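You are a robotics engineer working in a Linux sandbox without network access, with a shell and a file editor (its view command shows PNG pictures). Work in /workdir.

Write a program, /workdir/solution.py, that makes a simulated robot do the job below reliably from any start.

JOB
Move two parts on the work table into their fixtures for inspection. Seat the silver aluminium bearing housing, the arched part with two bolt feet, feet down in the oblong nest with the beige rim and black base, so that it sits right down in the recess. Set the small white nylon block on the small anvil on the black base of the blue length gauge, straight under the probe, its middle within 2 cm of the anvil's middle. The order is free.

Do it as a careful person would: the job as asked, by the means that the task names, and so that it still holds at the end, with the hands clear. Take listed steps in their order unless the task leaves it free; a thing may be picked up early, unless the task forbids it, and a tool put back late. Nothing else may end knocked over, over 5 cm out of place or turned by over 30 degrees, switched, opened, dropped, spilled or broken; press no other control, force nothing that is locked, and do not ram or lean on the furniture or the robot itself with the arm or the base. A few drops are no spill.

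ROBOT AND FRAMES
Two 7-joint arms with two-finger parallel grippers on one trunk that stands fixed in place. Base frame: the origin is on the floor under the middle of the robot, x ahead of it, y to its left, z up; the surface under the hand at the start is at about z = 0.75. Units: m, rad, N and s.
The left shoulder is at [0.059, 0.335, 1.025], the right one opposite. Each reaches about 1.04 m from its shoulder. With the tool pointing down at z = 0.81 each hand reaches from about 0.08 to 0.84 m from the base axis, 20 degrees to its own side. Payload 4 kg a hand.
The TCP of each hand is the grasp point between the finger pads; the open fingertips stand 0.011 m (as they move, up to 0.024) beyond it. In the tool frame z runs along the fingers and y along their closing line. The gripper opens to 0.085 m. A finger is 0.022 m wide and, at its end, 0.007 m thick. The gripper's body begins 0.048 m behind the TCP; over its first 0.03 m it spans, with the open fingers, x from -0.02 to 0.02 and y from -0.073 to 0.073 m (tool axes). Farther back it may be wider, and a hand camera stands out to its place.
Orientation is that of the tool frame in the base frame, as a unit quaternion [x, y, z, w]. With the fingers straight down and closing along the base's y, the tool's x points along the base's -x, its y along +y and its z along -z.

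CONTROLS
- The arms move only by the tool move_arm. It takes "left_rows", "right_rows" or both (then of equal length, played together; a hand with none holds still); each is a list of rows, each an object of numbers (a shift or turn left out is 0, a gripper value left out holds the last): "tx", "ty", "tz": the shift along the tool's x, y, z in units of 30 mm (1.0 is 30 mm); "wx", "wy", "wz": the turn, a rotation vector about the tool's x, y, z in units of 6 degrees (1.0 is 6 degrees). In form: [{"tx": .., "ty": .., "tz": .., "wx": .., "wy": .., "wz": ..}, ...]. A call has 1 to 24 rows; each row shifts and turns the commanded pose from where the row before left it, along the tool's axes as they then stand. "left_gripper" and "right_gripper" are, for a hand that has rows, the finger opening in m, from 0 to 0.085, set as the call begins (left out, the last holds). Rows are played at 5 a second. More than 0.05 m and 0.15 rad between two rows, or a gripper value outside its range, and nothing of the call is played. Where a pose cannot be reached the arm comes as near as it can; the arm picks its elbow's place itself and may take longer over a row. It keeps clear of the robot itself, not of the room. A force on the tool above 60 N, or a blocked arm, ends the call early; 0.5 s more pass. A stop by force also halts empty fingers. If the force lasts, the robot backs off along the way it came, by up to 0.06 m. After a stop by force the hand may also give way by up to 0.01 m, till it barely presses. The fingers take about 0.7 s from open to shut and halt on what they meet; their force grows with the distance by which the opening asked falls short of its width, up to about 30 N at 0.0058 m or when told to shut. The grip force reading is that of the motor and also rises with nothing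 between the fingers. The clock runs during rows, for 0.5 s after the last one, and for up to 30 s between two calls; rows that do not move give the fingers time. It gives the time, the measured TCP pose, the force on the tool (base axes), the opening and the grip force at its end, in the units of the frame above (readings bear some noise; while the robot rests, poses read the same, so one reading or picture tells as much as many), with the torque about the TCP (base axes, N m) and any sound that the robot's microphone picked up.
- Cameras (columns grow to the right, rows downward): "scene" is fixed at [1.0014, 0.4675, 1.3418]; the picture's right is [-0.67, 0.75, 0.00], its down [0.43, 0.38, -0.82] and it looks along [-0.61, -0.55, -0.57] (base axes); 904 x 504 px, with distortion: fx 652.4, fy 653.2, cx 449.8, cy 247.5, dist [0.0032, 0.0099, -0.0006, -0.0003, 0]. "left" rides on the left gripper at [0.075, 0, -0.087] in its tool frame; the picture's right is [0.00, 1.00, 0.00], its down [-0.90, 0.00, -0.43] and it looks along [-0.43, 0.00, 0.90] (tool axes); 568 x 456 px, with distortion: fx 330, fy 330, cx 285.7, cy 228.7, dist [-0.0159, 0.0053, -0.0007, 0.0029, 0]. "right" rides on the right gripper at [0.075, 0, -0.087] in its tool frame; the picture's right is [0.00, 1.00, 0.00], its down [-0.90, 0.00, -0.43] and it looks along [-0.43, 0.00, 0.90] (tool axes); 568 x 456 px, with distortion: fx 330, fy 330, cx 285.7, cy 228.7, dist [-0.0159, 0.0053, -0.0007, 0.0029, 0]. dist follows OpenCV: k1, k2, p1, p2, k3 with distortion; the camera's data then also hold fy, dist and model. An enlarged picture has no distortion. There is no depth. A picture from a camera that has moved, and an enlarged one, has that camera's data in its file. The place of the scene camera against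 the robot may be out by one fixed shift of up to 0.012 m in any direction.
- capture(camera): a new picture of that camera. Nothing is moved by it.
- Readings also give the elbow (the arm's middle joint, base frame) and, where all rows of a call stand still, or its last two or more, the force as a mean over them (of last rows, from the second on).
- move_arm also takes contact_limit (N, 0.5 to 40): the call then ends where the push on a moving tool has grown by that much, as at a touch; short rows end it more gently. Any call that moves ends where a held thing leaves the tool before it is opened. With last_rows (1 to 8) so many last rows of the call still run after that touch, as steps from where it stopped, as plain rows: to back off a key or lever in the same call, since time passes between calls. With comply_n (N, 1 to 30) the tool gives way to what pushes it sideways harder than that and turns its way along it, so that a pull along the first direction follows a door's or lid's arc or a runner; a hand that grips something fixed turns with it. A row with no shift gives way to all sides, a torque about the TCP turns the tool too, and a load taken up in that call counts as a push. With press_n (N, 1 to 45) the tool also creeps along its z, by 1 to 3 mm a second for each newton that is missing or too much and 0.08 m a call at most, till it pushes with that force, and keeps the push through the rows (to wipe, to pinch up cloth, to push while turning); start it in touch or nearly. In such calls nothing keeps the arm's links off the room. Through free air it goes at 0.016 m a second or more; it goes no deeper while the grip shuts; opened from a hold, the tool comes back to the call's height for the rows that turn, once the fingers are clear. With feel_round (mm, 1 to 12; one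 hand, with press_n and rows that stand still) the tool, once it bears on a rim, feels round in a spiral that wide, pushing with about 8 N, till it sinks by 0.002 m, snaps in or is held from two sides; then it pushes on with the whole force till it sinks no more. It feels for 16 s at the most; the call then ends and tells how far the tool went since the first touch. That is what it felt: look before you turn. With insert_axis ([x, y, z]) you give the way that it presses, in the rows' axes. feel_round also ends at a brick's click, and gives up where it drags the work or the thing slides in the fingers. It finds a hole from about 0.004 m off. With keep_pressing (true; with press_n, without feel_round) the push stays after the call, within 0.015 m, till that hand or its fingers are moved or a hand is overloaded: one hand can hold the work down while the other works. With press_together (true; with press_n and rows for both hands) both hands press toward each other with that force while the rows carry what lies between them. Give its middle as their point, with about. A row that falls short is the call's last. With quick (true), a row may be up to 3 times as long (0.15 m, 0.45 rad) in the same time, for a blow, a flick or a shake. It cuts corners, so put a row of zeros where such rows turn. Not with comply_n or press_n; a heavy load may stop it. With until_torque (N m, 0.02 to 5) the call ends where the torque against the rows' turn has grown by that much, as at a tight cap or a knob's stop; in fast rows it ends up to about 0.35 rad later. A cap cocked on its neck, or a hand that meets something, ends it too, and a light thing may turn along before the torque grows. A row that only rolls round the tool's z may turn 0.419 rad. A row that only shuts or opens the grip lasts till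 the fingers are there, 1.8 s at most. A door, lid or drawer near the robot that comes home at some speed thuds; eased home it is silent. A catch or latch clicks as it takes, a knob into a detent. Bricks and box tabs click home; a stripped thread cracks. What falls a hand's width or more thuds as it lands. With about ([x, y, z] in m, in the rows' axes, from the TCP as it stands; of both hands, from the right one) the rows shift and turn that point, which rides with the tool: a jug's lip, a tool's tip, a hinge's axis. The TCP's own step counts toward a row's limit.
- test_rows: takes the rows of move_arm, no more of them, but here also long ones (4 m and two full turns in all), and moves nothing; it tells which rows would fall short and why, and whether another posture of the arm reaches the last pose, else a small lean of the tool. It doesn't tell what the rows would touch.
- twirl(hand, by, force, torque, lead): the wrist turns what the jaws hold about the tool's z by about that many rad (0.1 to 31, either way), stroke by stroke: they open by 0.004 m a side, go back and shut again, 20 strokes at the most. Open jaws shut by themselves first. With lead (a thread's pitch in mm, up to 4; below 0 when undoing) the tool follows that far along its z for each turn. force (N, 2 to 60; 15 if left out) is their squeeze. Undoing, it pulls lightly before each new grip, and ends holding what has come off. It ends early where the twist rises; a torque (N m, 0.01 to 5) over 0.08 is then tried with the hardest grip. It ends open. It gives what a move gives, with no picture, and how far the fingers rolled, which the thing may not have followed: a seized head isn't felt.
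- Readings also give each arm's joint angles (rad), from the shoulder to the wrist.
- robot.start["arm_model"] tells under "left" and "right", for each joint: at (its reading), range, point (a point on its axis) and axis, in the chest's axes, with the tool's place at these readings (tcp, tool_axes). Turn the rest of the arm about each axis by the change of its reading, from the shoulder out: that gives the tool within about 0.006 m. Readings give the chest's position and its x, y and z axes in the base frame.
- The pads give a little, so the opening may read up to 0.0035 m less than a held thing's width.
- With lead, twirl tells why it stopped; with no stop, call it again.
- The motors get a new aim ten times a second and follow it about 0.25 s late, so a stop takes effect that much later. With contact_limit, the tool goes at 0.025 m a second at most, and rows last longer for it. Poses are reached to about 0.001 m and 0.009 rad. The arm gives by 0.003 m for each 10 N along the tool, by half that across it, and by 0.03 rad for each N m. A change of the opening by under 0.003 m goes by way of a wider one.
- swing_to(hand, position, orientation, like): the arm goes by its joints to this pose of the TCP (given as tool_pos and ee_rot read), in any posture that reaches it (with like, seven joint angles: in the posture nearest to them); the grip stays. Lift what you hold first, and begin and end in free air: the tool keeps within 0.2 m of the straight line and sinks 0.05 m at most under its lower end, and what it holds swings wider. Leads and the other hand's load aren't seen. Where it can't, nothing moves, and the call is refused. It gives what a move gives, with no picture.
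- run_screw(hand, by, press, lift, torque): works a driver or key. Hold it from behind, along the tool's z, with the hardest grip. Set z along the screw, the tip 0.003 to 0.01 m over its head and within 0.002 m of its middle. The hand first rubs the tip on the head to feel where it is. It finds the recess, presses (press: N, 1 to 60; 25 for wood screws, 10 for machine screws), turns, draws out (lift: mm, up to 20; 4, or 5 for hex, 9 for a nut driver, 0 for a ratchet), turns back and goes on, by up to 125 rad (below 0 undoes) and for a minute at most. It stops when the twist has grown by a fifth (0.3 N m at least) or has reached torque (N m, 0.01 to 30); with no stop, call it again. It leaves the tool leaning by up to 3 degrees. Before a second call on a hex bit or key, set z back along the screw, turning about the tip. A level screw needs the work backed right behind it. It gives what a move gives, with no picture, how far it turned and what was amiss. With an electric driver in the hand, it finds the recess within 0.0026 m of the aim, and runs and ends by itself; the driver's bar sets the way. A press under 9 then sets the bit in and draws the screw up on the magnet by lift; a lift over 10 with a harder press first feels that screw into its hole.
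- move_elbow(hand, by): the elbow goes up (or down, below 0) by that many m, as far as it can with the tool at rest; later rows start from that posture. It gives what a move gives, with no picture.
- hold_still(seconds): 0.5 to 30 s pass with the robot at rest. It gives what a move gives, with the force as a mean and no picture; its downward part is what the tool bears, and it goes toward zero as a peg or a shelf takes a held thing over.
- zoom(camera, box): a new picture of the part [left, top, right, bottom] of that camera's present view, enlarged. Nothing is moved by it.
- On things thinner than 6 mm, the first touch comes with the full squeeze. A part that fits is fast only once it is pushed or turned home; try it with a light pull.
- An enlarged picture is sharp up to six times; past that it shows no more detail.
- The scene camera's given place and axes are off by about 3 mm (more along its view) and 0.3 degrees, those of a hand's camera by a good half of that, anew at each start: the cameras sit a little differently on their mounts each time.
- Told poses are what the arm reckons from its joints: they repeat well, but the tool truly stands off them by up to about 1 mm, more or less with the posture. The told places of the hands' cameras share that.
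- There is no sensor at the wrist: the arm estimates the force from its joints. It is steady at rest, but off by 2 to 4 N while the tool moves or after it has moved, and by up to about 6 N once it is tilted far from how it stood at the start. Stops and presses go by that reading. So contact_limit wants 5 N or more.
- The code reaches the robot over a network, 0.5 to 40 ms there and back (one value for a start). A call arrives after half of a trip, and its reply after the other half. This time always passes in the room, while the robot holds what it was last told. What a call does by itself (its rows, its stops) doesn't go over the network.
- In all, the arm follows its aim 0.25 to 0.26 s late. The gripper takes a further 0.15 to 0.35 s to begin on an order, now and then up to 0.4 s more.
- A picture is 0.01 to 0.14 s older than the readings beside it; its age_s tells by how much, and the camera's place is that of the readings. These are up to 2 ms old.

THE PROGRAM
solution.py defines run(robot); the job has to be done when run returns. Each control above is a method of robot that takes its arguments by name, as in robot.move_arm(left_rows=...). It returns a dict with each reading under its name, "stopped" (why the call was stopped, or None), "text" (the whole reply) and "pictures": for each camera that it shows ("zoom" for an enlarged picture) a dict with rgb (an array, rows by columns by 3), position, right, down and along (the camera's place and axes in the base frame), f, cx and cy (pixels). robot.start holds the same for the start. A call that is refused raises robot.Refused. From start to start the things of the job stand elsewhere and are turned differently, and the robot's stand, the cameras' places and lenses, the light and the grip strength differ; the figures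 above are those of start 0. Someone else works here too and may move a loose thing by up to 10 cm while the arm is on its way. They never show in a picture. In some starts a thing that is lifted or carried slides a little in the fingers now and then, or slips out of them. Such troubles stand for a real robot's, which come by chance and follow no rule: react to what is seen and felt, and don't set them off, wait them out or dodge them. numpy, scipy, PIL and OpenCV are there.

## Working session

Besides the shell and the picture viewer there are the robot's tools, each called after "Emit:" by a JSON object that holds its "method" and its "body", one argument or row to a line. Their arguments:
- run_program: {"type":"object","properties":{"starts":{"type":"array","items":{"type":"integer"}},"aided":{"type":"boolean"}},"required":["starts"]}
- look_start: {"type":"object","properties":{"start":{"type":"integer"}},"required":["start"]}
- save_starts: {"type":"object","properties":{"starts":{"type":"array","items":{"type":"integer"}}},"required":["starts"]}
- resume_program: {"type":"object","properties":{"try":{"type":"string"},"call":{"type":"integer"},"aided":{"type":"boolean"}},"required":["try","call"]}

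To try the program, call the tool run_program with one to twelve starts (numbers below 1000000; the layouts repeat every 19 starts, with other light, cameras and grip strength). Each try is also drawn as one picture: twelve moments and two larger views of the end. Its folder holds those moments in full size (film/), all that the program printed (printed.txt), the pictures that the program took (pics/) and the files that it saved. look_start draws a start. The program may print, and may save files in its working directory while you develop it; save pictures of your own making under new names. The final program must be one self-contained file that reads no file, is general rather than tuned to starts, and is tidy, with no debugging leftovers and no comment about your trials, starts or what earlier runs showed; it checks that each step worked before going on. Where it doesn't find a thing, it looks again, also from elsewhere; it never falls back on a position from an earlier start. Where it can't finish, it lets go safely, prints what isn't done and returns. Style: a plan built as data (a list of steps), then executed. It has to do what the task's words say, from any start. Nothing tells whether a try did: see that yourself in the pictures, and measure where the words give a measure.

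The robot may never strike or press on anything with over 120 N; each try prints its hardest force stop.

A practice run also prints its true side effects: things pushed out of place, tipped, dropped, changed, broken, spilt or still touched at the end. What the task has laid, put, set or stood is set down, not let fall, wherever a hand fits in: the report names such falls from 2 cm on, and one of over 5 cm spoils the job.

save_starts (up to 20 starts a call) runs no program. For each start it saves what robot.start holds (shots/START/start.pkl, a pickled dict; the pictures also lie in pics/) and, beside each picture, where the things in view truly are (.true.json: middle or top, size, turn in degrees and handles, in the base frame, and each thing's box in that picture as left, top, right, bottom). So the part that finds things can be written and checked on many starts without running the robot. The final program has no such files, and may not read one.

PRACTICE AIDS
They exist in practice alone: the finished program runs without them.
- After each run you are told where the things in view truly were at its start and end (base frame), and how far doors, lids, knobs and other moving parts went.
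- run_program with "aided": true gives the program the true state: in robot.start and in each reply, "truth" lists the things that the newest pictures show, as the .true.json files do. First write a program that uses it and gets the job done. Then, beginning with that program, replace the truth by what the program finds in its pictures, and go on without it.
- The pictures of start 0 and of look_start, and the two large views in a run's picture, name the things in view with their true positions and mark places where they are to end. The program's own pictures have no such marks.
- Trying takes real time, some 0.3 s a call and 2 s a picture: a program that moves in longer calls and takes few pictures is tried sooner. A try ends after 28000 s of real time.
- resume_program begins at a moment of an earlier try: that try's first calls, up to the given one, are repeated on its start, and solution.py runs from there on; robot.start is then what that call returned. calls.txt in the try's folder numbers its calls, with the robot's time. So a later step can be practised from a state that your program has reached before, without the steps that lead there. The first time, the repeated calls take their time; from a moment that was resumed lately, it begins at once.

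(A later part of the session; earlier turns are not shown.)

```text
truly, at the start (base frame, m): aluminium bearing housing middle [0.664, 0.183, 0.775], turned -79.0 degrees; housing nest top [0.68, -0.02, 0.762], turned -90.0 degrees; housing nest middle [0.68, -0.02, 0.761], turned -90.0 degrees; white nylon block middle [0.91, -0.011, 0.758], turned 110.0 degrees; gauge anvil top [0.75, -0.185, 0.785], turned -90.0 degrees; gauge probe middle [0.75, -0.185, 0.975], slid to 0.0 (shut 0.0, open 0.11); white measure button middle [0.656, -0.22, 0.776], slid to -0.0 (shut 0.0, open 0.004); green wheel button middle [0.665, -0.345, 0.814], slid to -0.0 (shut 0.0, open 0.004); second table drawer middle [0.47, 0.173, 0.63], slid to 0.0 (shut 0.0, open 0.34); steel spigot middle [0.816, 0.14, 0.765], turned -90.0 degrees; rusty spigot middle [0.826, 0.35, 0.765], turned -90.0 degrees; blue cycle button middle [0.665, -0.455, 0.814], slid to -0.0 (shut 0.0, open 0.004)
truly, at the end (base frame, m): aluminium bearing housing middle [0.68, -0.02, 0.787], turned -90.0 degrees; housing nest top [0.68, -0.02, 0.762], turned -90.0 degrees; housing nest middle [0.68, -0.02, 0.761], turned -90.0 degrees; white nylon block middle [0.751, -0.185, 0.793], turned 58.0 degrees; gauge anvil top [0.75, -0.185, 0.785], turned -90.0 degrees; steel spigot middle [0.816, 0.14, 0.765], turned -90.0 degrees; gauge probe middle [0.75, -0.185, 0.975], slid to 0.0 (shut 0.0, open 0.11); white measure button middle [0.656, -0.22, 0.776], slid to -0.0 (shut 0.0, open 0.004); green wheel button middle [0.665, -0.345, 0.814], slid to -0.0 (shut 0.0, open 0.004); blue cycle button middle [0.665, -0.455, 0.814], slid to -0.0 (shut 0.0, open 0.004); hatch switch middle [0.665, -0.525, 0.822],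 turned to 0.0 degrees (shut 0.0, open 90.0)
truly, parts that move: gauge probe slides from 0 (shut) to 110 (open) mm: 0 at the start, 0 to 0 on the way, 0 at the end; white measure button slides from 0 (shut) to 4 (open) mm: -0 at the start, -0 to -0 on the way, -0 at the end; green wheel button slides from 0 (shut) to 4 (open) mm: -0 at the start, -0 to -0 on the way, -0 at the end; second table drawer slides from 0 (shut) to 340 (open) mm: 0 at the start, 0 to 0 on the way, 0 at the end; blue cycle button slides from 0 (shut) to 4 (open) mm: -0 at the start, -0 to -0 on the way, -0 at the end; hatch switch turns from 0 (shut) to 90 (open) degrees: 0 at the start, 0 to 0 on the way, 0 at the end; red stop button slides from 0 (shut) to 4 (open) mm: -0 at the start, -0 to -0 on the way, -0 at the end; yellow reset button slides from 0 (shut) to 4 (open) mm: -0 at the start, -0 to -0 on the way, -0 at the end
3 -1.1] el 1.2141 F [0.9 1.7 1.2] w 0.036 
   TRUE aluminium bearing housing [0.664, 0.183, 0.775] -79.0 0 rel [  2.1   0.2 -20.6]
54.2 l lift -> [0.664 0.185 0.836] [-79.  20.] err [-0.1 -0.   0.3] [0.1 0.1] q [ 0.5  1.   1.   1.3  1.9 -1.4 -1.2] el 1.2349 F [-0.2  2.9 -2. ] w 0.036 
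   TRUE aluminium bearing housing [0.664, 0.183, 0.816] -79.0 0 rel [  2.1   0.1 -20.1]
56.8 l carry -> [ 0.68  -0.018  0.836] [-90.  20.] err [-0.5 -0.1 -0.8] [-0.1 -0. ] q [ 0.7  1.2  0.9  0.8  1.9 -1.4 -1.5] el 1.1809 F [ 0.3  2.1 -3.8] w 0.036 
   TRUE aluminium bearing housing [0.679, -0.02, 0.814] -90.0 1 rel [  2.   -0.5 -21. ]
58.4 l low -> [ 0.68  -0.018  0.823] [-90.  20.] err [ 0.1  0.4 -0.4] [-0.2  0.1] q [ 0.7  1.2  0.9  0.9  1.9 -1.4 -1.5] el 1.178 F [-0.6  2.9 -1.9] w 0.036 
   TRUE aluminium bearing housing [0.68, -0.02, 0.802] -90.0 0 rel [  2.5  -0.1 -20.4]
59.3 l fix -> [ 0.68  -0.018  0.822] [-90.  20.] err [ 0.  -0.2  0.2] [ 0.3 -0.4] q [ 0.7  1.2  0.9  0.9  1.9 -1.4 -1.5] el 1.1769 F [-0.3  2.2 -2.5] w 0.036 
   TRUE aluminium bearing housing [0.68, -0.02, 0.802] -90.0 0 rel [  2.3  -0.1 -20.6]
60.2 l fix -> [ 0.68  -0.018  0.823] [-90.  20.] err [0.1 0.  0.2] [-0.2  0.3] q [ 0.7  1.2  0.9  0.9  1.9 -1.4 -1.5] el 1.177 F [-0.3  1.2 -2.2] w 0.036 
   TRUE aluminium bearing housing [0.68, -0.02, 0.802] -90.0 0 rel [  2.3  -0.2 -20.8]
62.8 l insert -> [ 0.68  -0.018  0.806] [-90.  20.] err [ 0.2 -0.1  1.8] [ 0.1 -0.2] q [ 0.7  1.2  0.9  0.9  1.9 -1.4 -1.5] el 1.1711 F [0.4 0.3 2.4] w 0.036 
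   TRUE aluminium bearing housing [0.68, -0.02, 0.787] -90.0 0 rel [  2.2  -0.4 -20.6]
64.8 l grip 0.058 f=0.1 q [ 0.7  1.2  0.9  0.9  1.9 -1.4 -1.5] el 1.1711 F [-1.   2.1  0.9] w 0.0583 
   TRUE aluminium bearing housing [0.68, -0.02, 0.787] -90.0 0 rel [  2.2  -0.3 -20.6]
65.9 l up -> [0.68  0.002 0.868] [-90.  20.] err [ 0.   0.3 -1.6] [-0.1  0. ] q [ 0.6  1.1  0.9  0.9  2.  -1.5 -1.5] el 1.2029 F [ 0.4  2.1 -0.6] w 0.0583 
67.6 l grip 0.085 f=0.0 q [ 0.6  1.1  0.9  0.9  2.  -1.5 -1.5] el 1.2032 F [1.  2.7 0.6] w 0.0853 
   TRUE aluminium bearing housing [0.68, -0.02, 0.787] -90.0 0 rel [ 22.5  -0.1 -78.1]
............................................................
............................................................
............................................................
............................................................
............................................................
............................................................

start 6: the program ran to its end; ended at 68 s after 53 calls; force stops 0; side effects: none; picture: runs/004_start6/film.png
truly, at the start (base frame, m): aluminium bearing housing middle [0.628, 0.171, 0.775], turned -14.0 degrees; housing nest top [0.58, -0.12, 0.762], turned -90.0 degrees; housing nest middle [0.58, -0.12, 0.761], turned -90.0 degrees; white nylon block middle [0.714, -0.014, 0.758], turned 113.0 degrees; gauge anvil top [0.65, -0.285, 0.785], turned -90.0 degrees; gauge probe middle [0.65, -0.285, 0.975], slid to 0.0 (shut 0.0, open 0.11); white measure button middle [0.556, -0.32, 0.776], slid to -0.0 (shut 0.0, open 0.004); green wheel button middle [0.565, -0.445, 0.814], slid to -0.0 (shut 0.0, open 0.004); red stop button middle [0.565, -0.5, 0.814], slid to -0.0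 (shut 0.0, open 0.004); steel spigot middle [0.565, 0.04, 0.765], turned -90.0 degrees; rusty spigot middle [0.575, 0.25, 0.765], turned -90.0 degrees; blue cycle button middle [0.565, -0.555, 0.814], slid to -0.0 (shut 0.0, open 0.004); yellow reset button middle [0.624, -0.555, 0.814], slid to -0.0 (shut 0.0, open 0.004); hatch switch middle [0.565, -0.625, 0.822], turned to 0.0 degrees (shut 0.0, open 90.0)
truly, at the end (base frame, m): aluminium bearing housing middle [0.575, -0.069, 0.797], turned -73.0 degrees; housing nest top [0.58, -0.12, 0.762], turned -90.0 degrees; housing nest middle [0.58, -0.12, 0.761], turned -90.0 degrees; white nylon block middle [0.651, -0.286, 0.793], turned 138.0 degrees; gauge anvil top [0.65, -0.285, 0.785], turned -90.0 degrees; steel spigot middle [0.565, 0.04, 0.765], turned -90.0 degrees; white measure button middle [0.556, -0.32, 0.776], slid to -0.0 (shut 0.0, open 0.004); gauge probe middle [0.65, -0.285, 0.975], slid to 0.0 (shut 0.0, open 0.11); rusty spigot middle [0.575, 0.25, 0.765], turned -90.0 degrees; green wheel button middle [0.565, -0.445, 0.814], slid to -0.0 (shut 0.0, open 0.004); red stop button middle [0.565, -0.5, 0.814], slid to -0.0 (shut 0.0, open 0.004); blue cycle button middle [0.565, -0.555, 0.814], slid to -0.0 (shut 0.0, open 0.004); hatch switch middle [0.565, -0.625, 0.822], turned to 0.0 degrees (shut 0.0, open 90.0); yellow reset button middle [0.624, -0.555, 0.814], slid to -0.0 (shut 0.0, open 0.004); chuck switch middle [0.565, -0.705, 0.822], turned to 0.0 degrees (shut 0.0, open 90.0)
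truly, parts that move: gauge probe slides from 0 (shut) to 110 (open) mm: 0 at the start, 0 to 0 on the way, 0 at the end; white measure button slides from 0 (shut) to 4 (open) mm: -0 at the start, -0 to -0 on the way, -0 at the end; green wheel button slides from 0 (shut) to 4 (open) mm: -0 at the start, -0 to -0 on the way, -0 at the end; red stop button slides from 0 (shut) to 4 (open) mm: -0 at the start, -0 to -0 on the way, -0 at the end; blue cycle button slides from 0 (shut) to 4 (open) mm: -0 at the start, -0 to -0 on the way, -0 at the end; yellow reset button slides from 0 (shut) to 4 (open) mm: -0 at the start, -0 to -0 on the way, -0 at the end; hatch switch turns from 0 (shut) to 90 (open) degrees: 0 at the start, 0 to 0 on the way, 0 at the end; main switch turns from 0 (shut) to 90 (open) degrees: 90 at the start, 90 to 90 on the way, 90 at the end
-0.6] w 0.0358 
   TRUE aluminium bearing housing [0.558, 0.141, 0.775] -6.0 0 rel [  2.3   0.  -21. ]
55.6 l lift -> [0.556 0.141 0.836] [-6. 20.] err [ 0.7  0.3 -0. ] [0.2 0.1] q [-0.   0.7 -0.7  1.9 -2.  -0.6  1.9] el 1.3441 F [-1.4 -0.7 -1.4] w 0.0358 
   TRUE aluminium bearing housing [0.559, 0.141, 0.815] -6.0 0 rel [  2.3  -0.3 -20.8]
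58.6 l carry -> [ 0.58  -0.118  0.836] [-90.  20.] err [-5.2 52.6 -1. ] [17.3 -0.1] q [ 0.   1.5 -1.7  1.3 -1.6 -1.4  3.1] el 1.0751 F [-1.1 -0.1 -1.6] w 0.0358 
   TRUE aluminium bearing housing [0.575, -0.068, 0.814] -73.0 0 rel [  2.6  -0.6 -20.8]
59.4 l low -> [ 0.58  -0.118  0.823] [-90.  20.] err [-5.9 51.6 12.4] [16.7 -0.1] q [ 0.   1.5 -1.8  1.3 -1.5 -1.5  3.1] el 1.0441 F [-0.4 -1.  -1.9] w 0.0358 
   TRUE aluminium bearing housing [0.575, -0.068, 0.814] -73.0 0 rel [  1.9   0.4 -21.2]
60.2 l fix -> [ 0.579 -0.118  0.835] [-90.  20.] err [-5.  52.  -0.1] [16.7 -0.1] q [ 0.   1.5 -1.8  1.3 -1.5 -1.5  3.1] el 1.0449 F [ 0.4 -1.  -2. ] w 0.0358 
   TRUE aluminium bearing housing [0.575, -0.068, 0.814] -73.0 0 rel [  1.9   0.4 -21.1]
60.9 l fix -> [ 0.579 -0.118  0.835] [-90.  20.] err [-5.  52.   0.1] [16.7 -0.1] q [ 0.   1.5 -1.8  1.3 -1.5 -1.5  3.1] el 1.0449 F [ 0.1 -1.1 -2.2] w 0.0358 
   TRUE aluminium bearing housing [0.575, -0.068, 0.814] -73.0 0 rel [  1.9   0.4 -21.2]
63.5 l insert -> [ 0.574 -0.066  0.818] [-73.  20.] err [ 0.2 -0.4 -0.1] [0. 0.] q [ 0.   1.6 -1.8  1.3 -1.5 -1.4  3.1] el 1.035 F [-1.2 -0.7 -1.2] w 0.0358 
   TRUE aluminium bearing housing [0.575, -0.069, 0.797] -73.0 0 rel [  2.4   0.  -21.1]
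65.0 l grip 0.058 f=0.2 q [ 0.   1.6 -1.8  1.3 -1.5 -1.4  3.1] el 1.0362 F [-1.7 -0.9  1. ] w 0.0582 
   TRUE aluminium bearing housing [0.575, -0.069, 0.797] -73.0 0 rel [  2.4   0.  -21.1]
65.8 l up -> [ 0.58  -0.098  0.868] [-90.  20.] err [ -5.7  31.2 -49.7] [16.7 -0.1] q [ 0.   1.6 -1.8  1.3 -1.5 -1.4  3.1] el 1.0362 F [-1.9 -1.   0.9] w 0.0582 
67.5 l grip 0.085 f=0.0 q [ 0.   1.6 -1.8  1.3 -1.5 -1.4  3.1] el 1.0362 F [-2.  -1.1  0.8] w 0.0851 
   TRUE aluminium bearing housing [0.575, -0.069, 0.797] -73.0 0 rel [  2.4   0.  -21.1]
............................................................
............................................................
............................................................
............................................................
............................................................
............................................................

start 9: the program ran to its end; ended at 116 s after 83 calls; force stops 0; side effects: none; picture: runs/004_start9/film.png
truly, at the start (base frame, m): aluminium bearing housing middle [0.699, 0.219, 0.775], turned -69.0 degrees; housing nest top [0.58, -0.12, 0.762], turned -90.0 degrees; housing nest middle [0.58, -0.12, 0.761], turned -90.0 degrees; white nylon block middle [0.689, -0.17, 0.758], turned 150.0 degrees; gauge anvil top [0.65, -0.285, 0.785], turned -90.0 degrees; gauge probe middle [0.65, -0.285, 0.975], slid to 0.0 (shut 0.0, open 0.11); steel spigot middle [0.551, 0.04, 0.765], turned -90.0 degrees; white measure button middle [0.556, -0.32, 0.776], slid to -0.0 (shut 0.0, open 0.004); rusty spigot middle [0.561, 0.25, 0.765], turned -90.0 degrees; green wheel button middle [0.565, -0.445, 0.814], slid to -0.0 (shut 0.0, open 0.004); red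 stop button middle [0.565, -0.5, 0.814], slid to -0.0 (shut 0.0, open 0.004); blue cycle button middle [0.565, -0.555, 0.814], slid to -0.0 (shut 0.0, open 0.004); yellow reset button middle [0.624, -0.555, 0.814], slid to -0.0 (shut 0.0, open 0.004); hatch switch middle [0.565, -0.625, 0.822], turned to 0.0 degrees (shut 0.0, open 90.0)
truly, at the end (base frame, m): aluminium bearing housing middle [0.58, -0.12, 0.787], turned -90.0 degrees; housing nest top [0.58, -0.12, 0.762], turned -90.0 degrees; housing nest middle [0.58, -0.12, 0.761], turned -90.0 degrees; white nylon block middle [0.651, -0.285, 0.793], turned 137.0 degrees; gauge anvil top [0.65, -0.285, 0.785], turned -90.0 degrees; steel spigot middle [0.551, 0.04, 0.765], turned -90.0 degrees; gauge probe middle [0.65, -0.285, 0.975], slid to 0.0 (shut 0.0, open 0.11); white measure button middle [0.556, -0.32, 0.776], slid to -0.0 (shut 0.0, open 0.004); green wheel button middle [0.565, -0.445, 0.814], slid to -0.0 (shut 0.0, open 0.004); red stop button middle [0.565, -0.5, 0.814], slid to -0.0 (shut 0.0, open 0.004); rusty spigot middle [0.561, 0.25, 0.765], turned -90.0 degrees; blue cycle button middle [0.565, -0.555, 0.814], slid to -0.0 (shut 0.0, open 0.004); hatch switch middle [0.565, -0.625, 0.822], turned to 0.0 degrees (shut 0.0, open 90.0); yellow reset button middle [0.624, -0.555, 0.814], slid to -0.0 (shut 0.0, open 0.004); chuck switch middle [0.565, -0.705, 0.822], turned to 0.0 degrees (shut 0.0, open 90.0)
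truly, parts that move: gauge probe slides from 0 (shut) to 110 (open) mm: 0 at the start, 0 to 0 on the way, 0 at the end; white measure button slides from 0 (shut) to 4 (open) mm: -0 at the start, -0 to -0 on the way, -0 at the end; green wheel button slides from 0 (shut) to 4 (open) mm: -0 at the start, -0 to -0 on the way, -0 at the end; red stop button slides from 0 (shut) to 4 (open) mm: -0 at the start, -0 to -0 on the way, -0 at the end; blue cycle button slides from 0 (shut) to 4 (open) mm: -0 at the start, -0 to -0 on the way, -0 at the end; yellow reset button slides from 0 (shut) to 4 (open) mm: -0 at the start, -0 to -0 on the way, -0 at the end; hatch switch turns from 0 (shut) to 90 (open) degrees: 0 at the start, 0 to 0 on the way, 0 at the end; chuck switch turns from 0 (shut) to 90 (open) degrees: 0 at the start, 0 to 0 on the way, 0 at the end
 F [ 1.9 -1.3  1. ] w 0.036 
   TRUE aluminium bearing housing [0.699, 0.223, 0.775] -69.0 0 rel [  2.6  -0.  -33.7]
101.2 l lift -> [0.698 0.225 0.849] [-69.  20.] err [ 0.   0.5 -0.2] [0.1 0.3] q [-0.1  0.9 -0.2  1.2 -0.2  0.9  1.3] el 1.288 F [ 2.1 -0.7 -2.8] w 0.036 
   TRUE aluminium bearing housing [0.699, 0.222, 0.815] -69.0 0 rel [  3.4  -0.6 -33.6]
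104.9 l carry -> [ 0.58  -0.118  0.849] [-90.  20.] err [-0.9  0.  -1.1] [-0.3 -0. ] q [ 0.5  1.  -0.3  1.1 -0.1  0.9  1. ] el 1.2691 F [ 0.3 -1.1 -2.6] w 0.036 
   TRUE aluminium bearing housing [0.579, -0.121, 0.814] -90.0 0 rel [  3.1  -0.1 -33.7]
106.2 l low -> [ 0.58  -0.118  0.836] [-90.  20.] err [ 0.1 -0.3 -0. ] [ 0.2 -0.1] q [ 0.5  1.  -0.3  1.1 -0.1  0.9  1. ] el 1.264 F [ 1.5 -1.2 -2.3] w 0.036 
   TRUE aluminium bearing housing [0.58, -0.121, 0.802] -90.0 0 rel [  2.8  -0.1 -33.8]
107.1 l fix -> [ 0.58  -0.117  0.836] [-90.  20.] err [ 0.  -0.1  0.7] [-0.2 -0.1] q [ 0.5  1.  -0.3  1.1 -0.1  0.9  1. ] el 1.264 F [ 1.1 -2.3 -1.9] w 0.036 
   TRUE aluminium bearing housing [0.58, -0.12, 0.803] -90.0 0 rel [  2.7  -0.1 -33.5]
108.0 l fix -> [ 0.58  -0.117  0.836] [-90.  20.] err [-0.1  0.1 -0.1] [0.2 0.4] q [ 0.5  1.  -0.3  1.1 -0.1  0.9  1. ] el 1.265 F [ 0.6 -1.1 -2.8] w 0.036 
   TRUE aluminium bearing housing [0.58, -0.12, 0.803] -90.0 1 rel [  2.8  -0.  -33.4]
110.6 l insert -> [ 0.58  -0.117  0.819] [-90.  20.] err [0.1 0.  1.3] [-0.1 -0.2] q [ 0.5  1.  -0.3  1.1 -0.1  0.9  1. ] el 1.2569 F [-0.7 -0.7  3.5] w 0.036 
   TRUE aluminium bearing housing [0.58, -0.12, 0.787] -90.0 0 rel [  2.8  -0.1 -33.7]
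112.7 l grip 0.058 f=0.1 q [ 0.5  1.  -0.3  1.1 -0.1  0.9  1. ] el 1.2568 F [ 1.1 -1.8  0.6] w 0.0577 
   TRUE aluminium bearing housing [0.58, -0.12, 0.787] -90.0 0 rel [  3.1   0.  -33.8]
113.8 l up -> [ 0.58  -0.098  0.881] [-90.  20.] err [ 0.4  0.5 -1.9] [ 0.3 -0.1] q [ 0.4  0.9 -0.3  1.1 -0.1  1.   1. ] el 1.289 F [ 1.1 -1.6 -1.3] w 0.0577 
115.5 l grip 0.085 f=0.0 q [ 0.4  0.9 -0.3  1.1 -0.1  1.   1. ] el 1.289 F [ 1.2 -2.  -0.7] w 0.0853 
   TRUE aluminium bearing housing [0.58, -0.12, 0.787] -90.0 0 rel [ 22.5   0.3 -92. ]
............................................................
............................................................
............................................................
............................................................
............................................................
............................................................

start 11: the program ran to its end; ended at 67 s after 49 calls; force stops 0; side effects: none; picture: runs/004_start11/film.png
truly, at the start (base frame, m): aluminium bearing housing middle [0.752, 0.255, 0.775], turned -18.0 degrees; housing nest top [0.68, -0.02, 0.762], turned -90.0 degrees; housing nest middle [0.68, -0.02, 0.761], turned -90.0 degrees; white nylon block middle [0.923, 0.076, 0.758], turned -85.0 degrees; gauge anvil top [0.75, -0.185, 0.785], turned -90.0 degrees; gauge probe middle [0.75, -0.185, 0.975], slid to 0.0 (shut 0.0, open 0.11); white measure button middle [0.656, -0.22, 0.776], slid to -0.0 (shut 0.0, open 0.004); green wheel button middle [0.665, -0.345, 0.814], slid to -0.0 (shut 0.0, open 0.004); blue cycle button middle [0.665, -0.455, 0.814], slid to -0.0 (shut 0.0, open 0.004); first table drawer middle [0.47, 0.616, 0.63], slid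 to 0.0 (shut 0.0, open 0.34); yellow reset button middle [0.724, -0.455, 0.814], slid to -0.0 (shut 0.0, open 0.004); hatch switch middle [0.665, -0.525, 0.822], turned to 0.0 degrees (shut 0.0, open 90.0); main switch middle [0.762, -0.525, 0.821], turned to 90.0 degrees (shut 0.0, open 90.0)
truly, at the end (base frame, m): aluminium bearing housing middle [0.684, -0.018, 0.797], turned -89.0 degrees; housing nest top [0.68, -0.02, 0.762], turned -90.0 degrees; housing nest middle [0.68, -0.02, 0.761], turned -90.0 degrees; white nylon block middle [0.76, -0.09, 0.76], turned -116.0 degrees; gauge anvil top [0.75, -0.185, 0.785], turned -90.0 degrees; steel spigot middle [0.802, 0.14, 0.765], turned -90.0 degrees; gauge probe middle [0.75, -0.185, 0.975], slid to 0.0 (shut 0.0, open 0.11); white measure button middle [0.656, -0.22, 0.776], slid to -0.0 (shut 0.0, open 0.004); green wheel button middle [0.665, -0.345, 0.814], slid to -0.0 (shut 0.0, open 0.004); rusty spigot middle [0.812, 0.35, 0.765], turned -90.0 degrees; blue cycle button middle [0.665, -0.455, 0.814], slid to -0.0 (shut 0.0, open 0.004); hatch switch middle [0.665, -0.525, 0.822], turned to 0.0 degrees (shut 0.0, open 90.0)
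truly, parts that move: gauge probe slides from 0 (shut) to 110 (open) mm: 0 at the start, 0 to 0 on the way, 0 at the end; white measure button slides from 0 (shut) to 4 (open) mm: -0 at the start, -0 to -0 on the way, -0 at the end; green wheel button slides from 0 (shut) to 4 (open) mm: -0 at the start, -0 to -0 on the way, -0 at the end; blue cycle button slides from 0 (shut) to 4 (open) mm: -0 at the start, -0 to -0 on the way, -0 at the end; first table drawer slides from 0 (shut) to 340 (open) mm: 0 at the start, 0 to 0 on the way, 0 at the end; yellow reset button slides from 0 (shut) to 4 (open) mm: -0 at the start, -0 to -0 on the way, -0 at the end; hatch switch turns from 0 (shut) to 90 (open) degrees: 0 at the start, 0 to 0 on the way, 0 at the end; main switch turns from 0 (shut) to 90 (open) degrees: 90 at the start, 90 to 90 on the way, 90 at the end
.9  -0.1 -21.3]
58.3 l carry -> [ 0.68  -0.018  0.836] [-90.  20.] err [ 1.  -0.4  1.7] [0.2 0.2] q [ 0.7  1.2  1.   0.9  1.8 -1.5 -1.5] el 1.1702 F [-0.5  1.1  1.2] w 0.0363 
   TRUE aluminium bearing housing [0.682, -0.009, 0.797] -88.0 5 rel [ -9.3   1.  -40.5]
59.8 l low -> [ 0.68  -0.018  0.823] [-90.  20.] err [ 2.  -0.6 14. ] [0.1 0.3] q [ 0.7  1.2  1.1  0.9  1.8 -1.5 -1.5] el 1.1711 F [-1.4  3.7 20.5] w 0.0363 
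   TRUE aluminium bearing housing [0.683, -0.009, 0.797] -88.0 4 rel [ -9.5   1.  -39.8]
60.7 l fix -> [ 0.679 -0.03   0.837] [-90.  20.] err [ 1.9  2.4 -0.2] [ 0.2 -0.1] q [ 0.7  1.2  1.1  0.8  1.8 -1.5 -1.5] el 1.1689 F [ 1.2  4.7 17.8] w 0.0363 
   TRUE aluminium bearing housing [0.682, -0.018, 0.797] -88.0 3 rel [ -9.1   1.1 -39.6]
61.6 l fix -> [ 0.679 -0.029  0.837] [-90.  20.] err [2.4 1.9 0. ] [ 0.1 -0.2] q [ 0.7  1.2  1.   0.8  1.8 -1.5 -1.5] el 1.1671 F [ 3.2  6.6 16.6] w 0.0363 
   TRUE aluminium bearing housing [0.682, -0.018, 0.797] -89.0 3 rel [ -9.2   0.7 -39.6]
63.1 l insert -> [ 0.681 -0.027  0.82 ] [-90.  20.] err [-0.7 -0.2 16.6] [-0.1  0.3] q [ 0.7  1.2  1.   0.8  1.8 -1.5 -1.5] el 1.1682 F [-1.5  1.4  0.3] w 0.0363 {'stopped': "stopped in row 5 (left hand): the force on the tool changed by as much as was asked; the commanded pose now lies on the row's line, as far along as the tool got", 'stopped in row 5 (left hand)': "the force on the tool changed by as much as was asked; the commanded pose now lies on the row's line, as far along as the tool got"}
   TRUE aluminium bearing housing [0.682, -0.018, 0.797] -89.0 3 rel [ -9.4   1.4 -39.2]
64.7 l grip 0.058 f=0.0 q [ 0.7  1.2  1.   0.8  1.8 -1.5 -1.5] el 1.1671 F [0.4 0.7 0.3] w 0.0576 
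   TRUE aluminium bearing housing [0.684, -0.018, 0.797] -89.0 0 rel [-10.4   2.8 -38.9]
65.8 l up -> [0.68  0.002 0.868] [-90.  20.] err [-0.2  1.4  0.6] [ 0.1 -0.1] q [ 0.7  1.2  1.1  0.9  1.9 -1.5 -1.5] el 1.19 F [-0.4  0.9  0.5] w 0.0576 
67.3 l grip 0.085 f=0.1 q [ 0.7  1.2  1.1  0.9  1.9 -1.5 -1.5] el 1.1901 F [-0.2  0.7  0.7] w 0.0852 
   TRUE aluminium bearing housing [0.684, -0.018, 0.797] -89.0 0 rel [ 21.2   4.1 -70.4]
............................................................
............................................................
............................................................
............................................................
............................................................
............................................................

start 14: the program ran to its end; ended at 87 s after 61 calls; force stops 0; side effects: none; picture: runs/004_start14/film.png
truly, at the start (base frame, m): aluminium bearing housing middle [0.682, 0.215, 0.775], turned -173.0 degrees; housing nest top [0.68, -0.07, 0.762], turned -90.0 degrees; housing nest middle [0.68, -0.07, 0.761], turned -90.0 degrees; white nylon block middle [0.771, 0.31, 0.758], turned -177.0 degrees; gauge anvil top [0.75, -0.235, 0.785], turned -90.0 degrees; gauge probe middle [0.75, -0.235, 0.975], slid to 0.0 (shut 0.0, open 0.11); white measure button middle [0.656, -0.27, 0.776], slid to -0.0 (shut 0.0, open 0.004); red stop button middle [0.665, -0.45, 0.814], slid to -0.0 (shut 0.0, open 0.004); rusty spigot middle [0.637, 0.3, 0.765], turned -90.0 degrees; blue cycle button middle [0.665, -0.505, 0.814], slid to -0.0 (shut 0.0, open 0.004); steel spigot middle [0.627, 0.09, 0.765], turned -90.0 degrees; yellow reset button middle [0.724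, -0.505, 0.814], slid to -0.0 (shut 0.0, open 0.004); hatch switch middle [0.665, -0.575, 0.822], turned to 0.0 degrees (shut 0.0, open 90.0)
truly, at the end (base frame, m): aluminium bearing housing middle [0.68, -0.07, 0.787], turned 90.0 degrees; housing nest top [0.68, -0.07, 0.762], turned -90.0 degrees; housing nest middle [0.68, -0.07, 0.761], turned -90.0 degrees; white nylon block middle [0.75, -0.235, 0.793], turned 146.0 degrees; gauge anvil top [0.75, -0.235, 0.785], turned -90.0 degrees; steel spigot middle [0.627, 0.09, 0.765], turned -90.0 degrees; gauge probe middle [0.75, -0.235, 0.975], slid to 0.0 (shut 0.0, open 0.11); white measure button middle [0.656, -0.27, 0.776], slid to -0.0 (shut 0.0, open 0.004); second table drawer middle [0.47, 0.123, 0.63], slid to 0.0 (shut 0.0, open 0.34); rusty spigot middle [0.637, 0.3, 0.765], turned -90.0 degrees; red stop button middle [0.665, -0.45, 0.814], slid to -0.0 (shut 0.0, open 0.004); blue cycle button middle [0.665, -0.505, 0.814], slid to -0.0 (shut 0.0, open 0.004); hatch switch middle [0.665, -0.575, 0.822], turned to 0.0 degrees (shut 0.0, open 90.0)
truly, parts that move: gauge probe slides from 0 (shut) to 110 (open) mm: 0 at the start, 0 to 0 on the way, 0 at the end; white measure button slides from 0 (shut) to 4 (open) mm: -0 at the start, -0 to -0 on the way, -0 at the end; red stop button slides from 0 (shut) to 4 (open) mm: -0 at the start, -0 to -0 on the way, -0 at the end; blue cycle button slides from 0 (shut) to 4 (open) mm: -0 at the start, -0 to -0 on the way, -0 at the end; yellow reset button slides from 0 (shut) to 4 (open) mm: -0 at the start, -0 to -0 on the way, -0 at the end; hatch switch turns from 0 (shut) to 90 (open) degrees: 0 at the start, 0 to 0 on the way, 0 at the end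; green wheel button slides from 0 (shut) to 4 (open) mm: -0 at the start, -0 to -0 on the way, -0 at the end; second table drawer slides from 0 (shut) to 340 (open) mm: 0 at the start, 0 to 0 on the way, 0 at the end
] el 1.3031 F [-0.4  1.2  0.1] w 0.036 
   TRUE aluminium bearing housing [0.682, 0.216, 0.775] -172.0 0 rel [  1.9   0.9 -20.8]
72.0 l lift -> [0.68  0.215 0.836] [ 7. 20.] err [ 0.4 -0.2 -0.4] [-0.2 -0.2] q [ 0.5  0.8  0.4  1.5 -0.3  0.6 -0.1] el 1.321 F [ 0.5  1.7 -4.6] w 0.036 
   TRUE aluminium bearing housing [0.682, 0.215, 0.815] -173.0 0 rel [  1.6   0.3 -20.4]
75.4 l carry -> [ 0.68  -0.068  0.836] [-90.  20.] err [ 0.8  0.6 -0. ] [ 0.4 -0. ] q [ 0.4  1.1 -0.3  0.7 -0.   1.2  1.1] el 1.1999 F [ 0.5  3.8 -2. ] w 0.036 
   TRUE aluminium bearing housing [0.681, -0.068, 0.815] 91.0 0 rel [  0.7   0.2 -20.8]
77.0 l low -> [ 0.68  -0.068  0.823] [-90.  20.] err [-0.1 -0.3 -0.5] [-0.1 -0.1] q [ 0.4  1.2 -0.3  0.7 -0.   1.1  1.1] el 1.194 F [-1.2  2.3 -1.6] w 0.036 
   TRUE aluminium bearing housing [0.68, -0.069, 0.801] 90.0 0 rel [  0.8   0.1 -21.3]
77.9 l fix -> [ 0.68  -0.069  0.822] [-90.  20.] err [ 0.2  0.3 -0.2] [-0.1  0.2] q [ 0.4  1.2 -0.3  0.7 -0.   1.1  1.1] el 1.1909 F [ 0.6  0.2 -2. ] w 0.036 
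   TRUE aluminium bearing housing [0.68, -0.07, 0.802] 90.0 0 rel [  1.1  -0.1 -20.1]
78.8 l fix -> [ 0.68  -0.069  0.822] [-90.  20.] err [ 0.1 -0.3  0.7] [-0.1 -0.1] q [ 0.4  1.2 -0.3  0.7 -0.   1.1  1.1] el 1.193 F [ 0.1  1.  -2.9] w 0.036 
   TRUE aluminium bearing housing [0.68, -0.07, 0.802] 90.0 0 rel [  0.8  -0.2 -20.8]
81.4 l insert -> [ 0.68  -0.069  0.806] [-90.  20.] err [-0.1  0.   1.8] [-0.   0.2] q [ 0.3  1.2 -0.3  0.7 -0.   1.1  1.1] el 1.1852 F [-1.9  0.5  3. ] w 0.036 
   TRUE aluminium bearing housing [0.68, -0.07, 0.787] 90.0 0 rel [  0.8  -0.1 -20.6]
83.6 l grip 0.058 f=0.1 q [ 0.4  1.2 -0.3  0.7 -0.   1.1  1.1] el 1.1852 F [ 0.   1.9 -0.2] w 0.0583 
   TRUE aluminium bearing housing [0.68, -0.07, 0.787] 90.0 0 rel [  0.9   0.  -20.6]
84.8 l up -> [ 0.68  -0.048  0.868] [-90.  20.] err [ 0.1 -0.5 -1.5] [-0. -0.] q [ 0.3  1.1 -0.3  0.7 -0.   1.2  1.1] el 1.2171 F [ 0.7  2.7 -0.5] w 0.0583 
86.5 l grip 0.085 f=0.1 q [ 0.3  1.1 -0.3  0.7 -0.   1.2  1.1] el 1.2171 F [0.5 2.5 0.2] w 0.0852 
   TRUE aluminium bearing housing [0.68, -0.07, 0.787] 90.0 0 rel [ 21.5   0.  -79.2]
............................................................
............................................................
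............................................................
............................................................
............................................................
............................................................

start 15: the program ran to its end; ended at 67 s after 48 calls; force stops 0; side effects: none; picture: runs/004_start15/film.png
truly, at the start (base frame, m): aluminium bearing housing middle [0.526, 0.109, 0.775], turned 77.0 degrees; housing nest top [0.58, -0.07, 0.762], turned -90.0 degrees; housing nest middle [0.58, -0.07, 0.761], turned -90.0 degrees; white nylon block middle [0.804, -0.053, 0.758], turned 65.0 degrees; gauge anvil top [0.65, -0.235, 0.785], turned -90.0 degrees; gauge probe middle [0.65, -0.235, 0.975], slid to 0.0 (shut 0.0, open 0.11); green wheel button middle [0.565, -0.395, 0.814], slid to -0.0 (shut 0.0, open 0.004); white measure button middle [0.556, -0.27, 0.776], slid to -0.0 (shut 0.0, open 0.004); red stop button middle [0.565, -0.45, 0.814], slid to -0.0 (shut 0.0, open 0.004); steel spigot middle [0.594, 0.09, 0.765], turned -90.0 degrees; blue cycle button middle [0.565, -0.505, 0.814], slid to -0.0 (shut 0.0, open 0.004); rusty spigot middle [0.604, 0.3, 0.765], turned -90.0 degrees; yellow reset button middle [0.624, -0.505, 0.814], slid to -0.0 (shut 0.0, open 0.004); main switch middle [0.662, -0.575, 0.821], turned to 90.0 degrees (shut 0.0, open 90.0); chuck switch middle [0.565, -0.655, 0.822], turned to 0.0 degrees (shut 0.0, open 90.0); emergency stop button middle [0.662, -0.655, 0.834], slid to 0.0 (shut 0.0, open 0.008)
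truly, at the end (base frame, m): aluminium bearing housing middle [0.58, -0.07, 0.787], turned 90.0 degrees; housing nest top [0.58, -0.07, 0.762], turned -90.0 degrees; housing nest middle [0.58, -0.07, 0.761], turned -90.0 degrees; white nylon block middle [0.65, -0.236, 0.793], turned 51.0 degrees; gauge anvil top [0.65, -0.235, 0.785], turned -90.0 degrees; steel spigot middle [0.594, 0.09, 0.765], turned -90.0 degrees; gauge probe middle [0.65, -0.235, 0.975], slid to 0.0 (shut 0.0, open 0.11); white measure button middle [0.556, -0.27, 0.776], slid to -0.0 (shut 0.0, open 0.004); green wheel button middle [0.565, -0.395, 0.814], slid to -0.0 (shut 0.0, open 0.004); red stop button middle [0.565, -0.45, 0.814], slid to -0.0 (shut 0.0, open 0.004); blue cycle button middle [0.565, -0.505, 0.814], slid to -0.0 (shut 0.0, open 0.004); rusty spigot middle [0.604, 0.3, 0.765], turned -90.0 degrees; hatch switch middle [0.565, -0.575, 0.822], turned to 0.0 degrees (shut 0.0, open 90.0); yellow reset button middle [0.624, -0.505, 0.814], slid to -0.0 (shut 0.0, open 0.004); chuck switch middle [0.565, -0.655, 0.822], turned to 0.0 degrees (shut 0.0, open 90.0); main switch middle [0.662, -0.575, 0.821], turned to 90.0 degrees (shut 0.0, open 90.0)
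truly, parts that move: gauge probe slides from 0 (shut) to 110 (open) mm: 0 at the start, 0 to 0 on the way, 0 at the end; green wheel button slides from 0 (shut) to 4 (open) mm: -0 at the start, -0 to -0 on the way, -0 at the end; white measure button slides from 0 (shut) to 4 (open) mm: -0 at the start, -0 to -0 on the way, -0 at the end; red stop button slides from 0 (shut) to 4 (open) mm: -0 at the start, -0 to -0 on the way, -0 at the end; blue cycle button slides from 0 (shut) to 4 (open) mm: -0 at the start, -0 to -0 on the way, -0 at the end; yellow reset button slides from 0 (shut) to 4 (open) mm: -0 at the start, -0 to -0 on the way, -0 at the end; main switch turns from 0 (shut) to 90 (open) degrees: 90 at the start, 90 to 90 on the way, 90 at the end; chuck switch turns from 0 (shut) to 90 (open) degrees: 0 at the start, 0 to 0 on the way, 0 at the end
.4  1.6  1.1  1.1  0.7] el 1.129 F [0.7 0.8 1.5] w 0.036 
   TRUE aluminium bearing housing [0.527, 0.109, 0.775] 77.0 0 rel [  1.3   0.8 -20.9]
53.8 l lift -> [0.526 0.111 0.836] [-103.   20.] err [0.2 0.7 0.2] [-0.3 -0.2] q [-0.4  1.3 -1.5  1.6  1.   1.2  0.7] el 1.1538 F [ 0.2  0.7 -1.6] w 0.036 
   TRUE aluminium bearing housing [0.527, 0.11, 0.815] 77.0 0 rel [  1.6   0.7 -21. ]
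56.3 l carry -> [ 0.58  -0.068  0.836] [-90.  20.] err [ 0.1  0.1 -0.7] [0.2 0.1] q [ 0.   1.3 -1.4  1.2  1.1  1.2  0.4] el 1.1459 F [ 0.3  0.2 -2.6] w 0.036 
   TRUE aluminium bearing housing [0.58, -0.07, 0.814] 90.0 0 rel [  2.2  -0.1 -21.1]
57.8 l low -> [ 0.58  -0.068  0.823] [-90.  20.] err [ 0.  -0.3  0.9] [ 0.1 -0.3] q [ 0.   1.3 -1.3  1.2  1.1  1.1  0.4] el 1.142 F [ 1.4 -0.7 -0.7] w 0.036 
   TRUE aluminium bearing housing [0.58, -0.07, 0.803] 90.0 0 rel [  1.8  -0.  -20.7]
58.7 l fix -> [ 0.58  -0.068  0.824] [-90.  20.] err [ 0.1 -0.3 -0.9] [-0.4  0.5] q [ 0.   1.3 -1.4  1.2  1.1  1.1  0.4] el 1.14 F [ 1.4 -0.1  0.2] w 0.036 
   TRUE aluminium bearing housing [0.58, -0.07, 0.802] 90.0 1 rel [  1.5  -0.1 -20.8]
59.6 l fix -> [ 0.58  -0.068  0.823] [-90.  20.] err [ 0.  -0.1  0.7] [ 0.1 -0.3] q [ 0.   1.3 -1.3  1.2  1.1  1.1  0.4] el 1.1421 F [ 0.6 -0.4 -1.2] w 0.036 
   TRUE aluminium bearing housing [0.58, -0.07, 0.803] 90.0 0 rel [  1.4  -0.1 -20.5]
62.2 l insert -> [ 0.58  -0.069  0.806] [-90.  20.] err [0.  0.2 1. ] [-0.   0.1] q [ 0.   1.3 -1.3  1.2  1.1  1.1  0.4] el 1.135 F [0.8 1.1 2.4] w 0.036 
   TRUE aluminium bearing housing [0.58, -0.07, 0.787] 90.0 0 rel [  1.6  -0.1 -20.5]
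64.1 l grip 0.058 f=0.0 q [ 0.   1.3 -1.3  1.2  1.1  1.1  0.4] el 1.135 F [ 2.2 -0.2  0.6] w 0.0583 
   TRUE aluminium bearing housing [0.58, -0.07, 0.787] 90.0 0 rel [  1.8  -0.  -20.5]
65.2 l up -> [ 0.58  -0.048  0.868] [-90.  20.] err [ 0.6 -0.2 -1. ] [ 0.3 -0.1] q [-0.   1.2 -1.4  1.2  1.   1.2  0.4] el 1.1671 F [0.4 0.1 1.1] w 0.0583 
67.0 l grip 0.085 f=0.0 q [-0.   1.2 -1.4  1.2  1.   1.2  0.4] el 1.1671 F [0.9 0.6 0.1] w 0.0851 
   TRUE aluminium bearing housing [0.58, -0.07, 0.787] 90.0 0 rel [ 21.8  -0.6 -79.8]
............................................................
............................................................
............................................................
............................................................
............................................................
............................................................

start 17: the program ran to its end; ended at 72 s after 53 calls; force stops 0; side effects: none; picture: runs/004_start17/film.png
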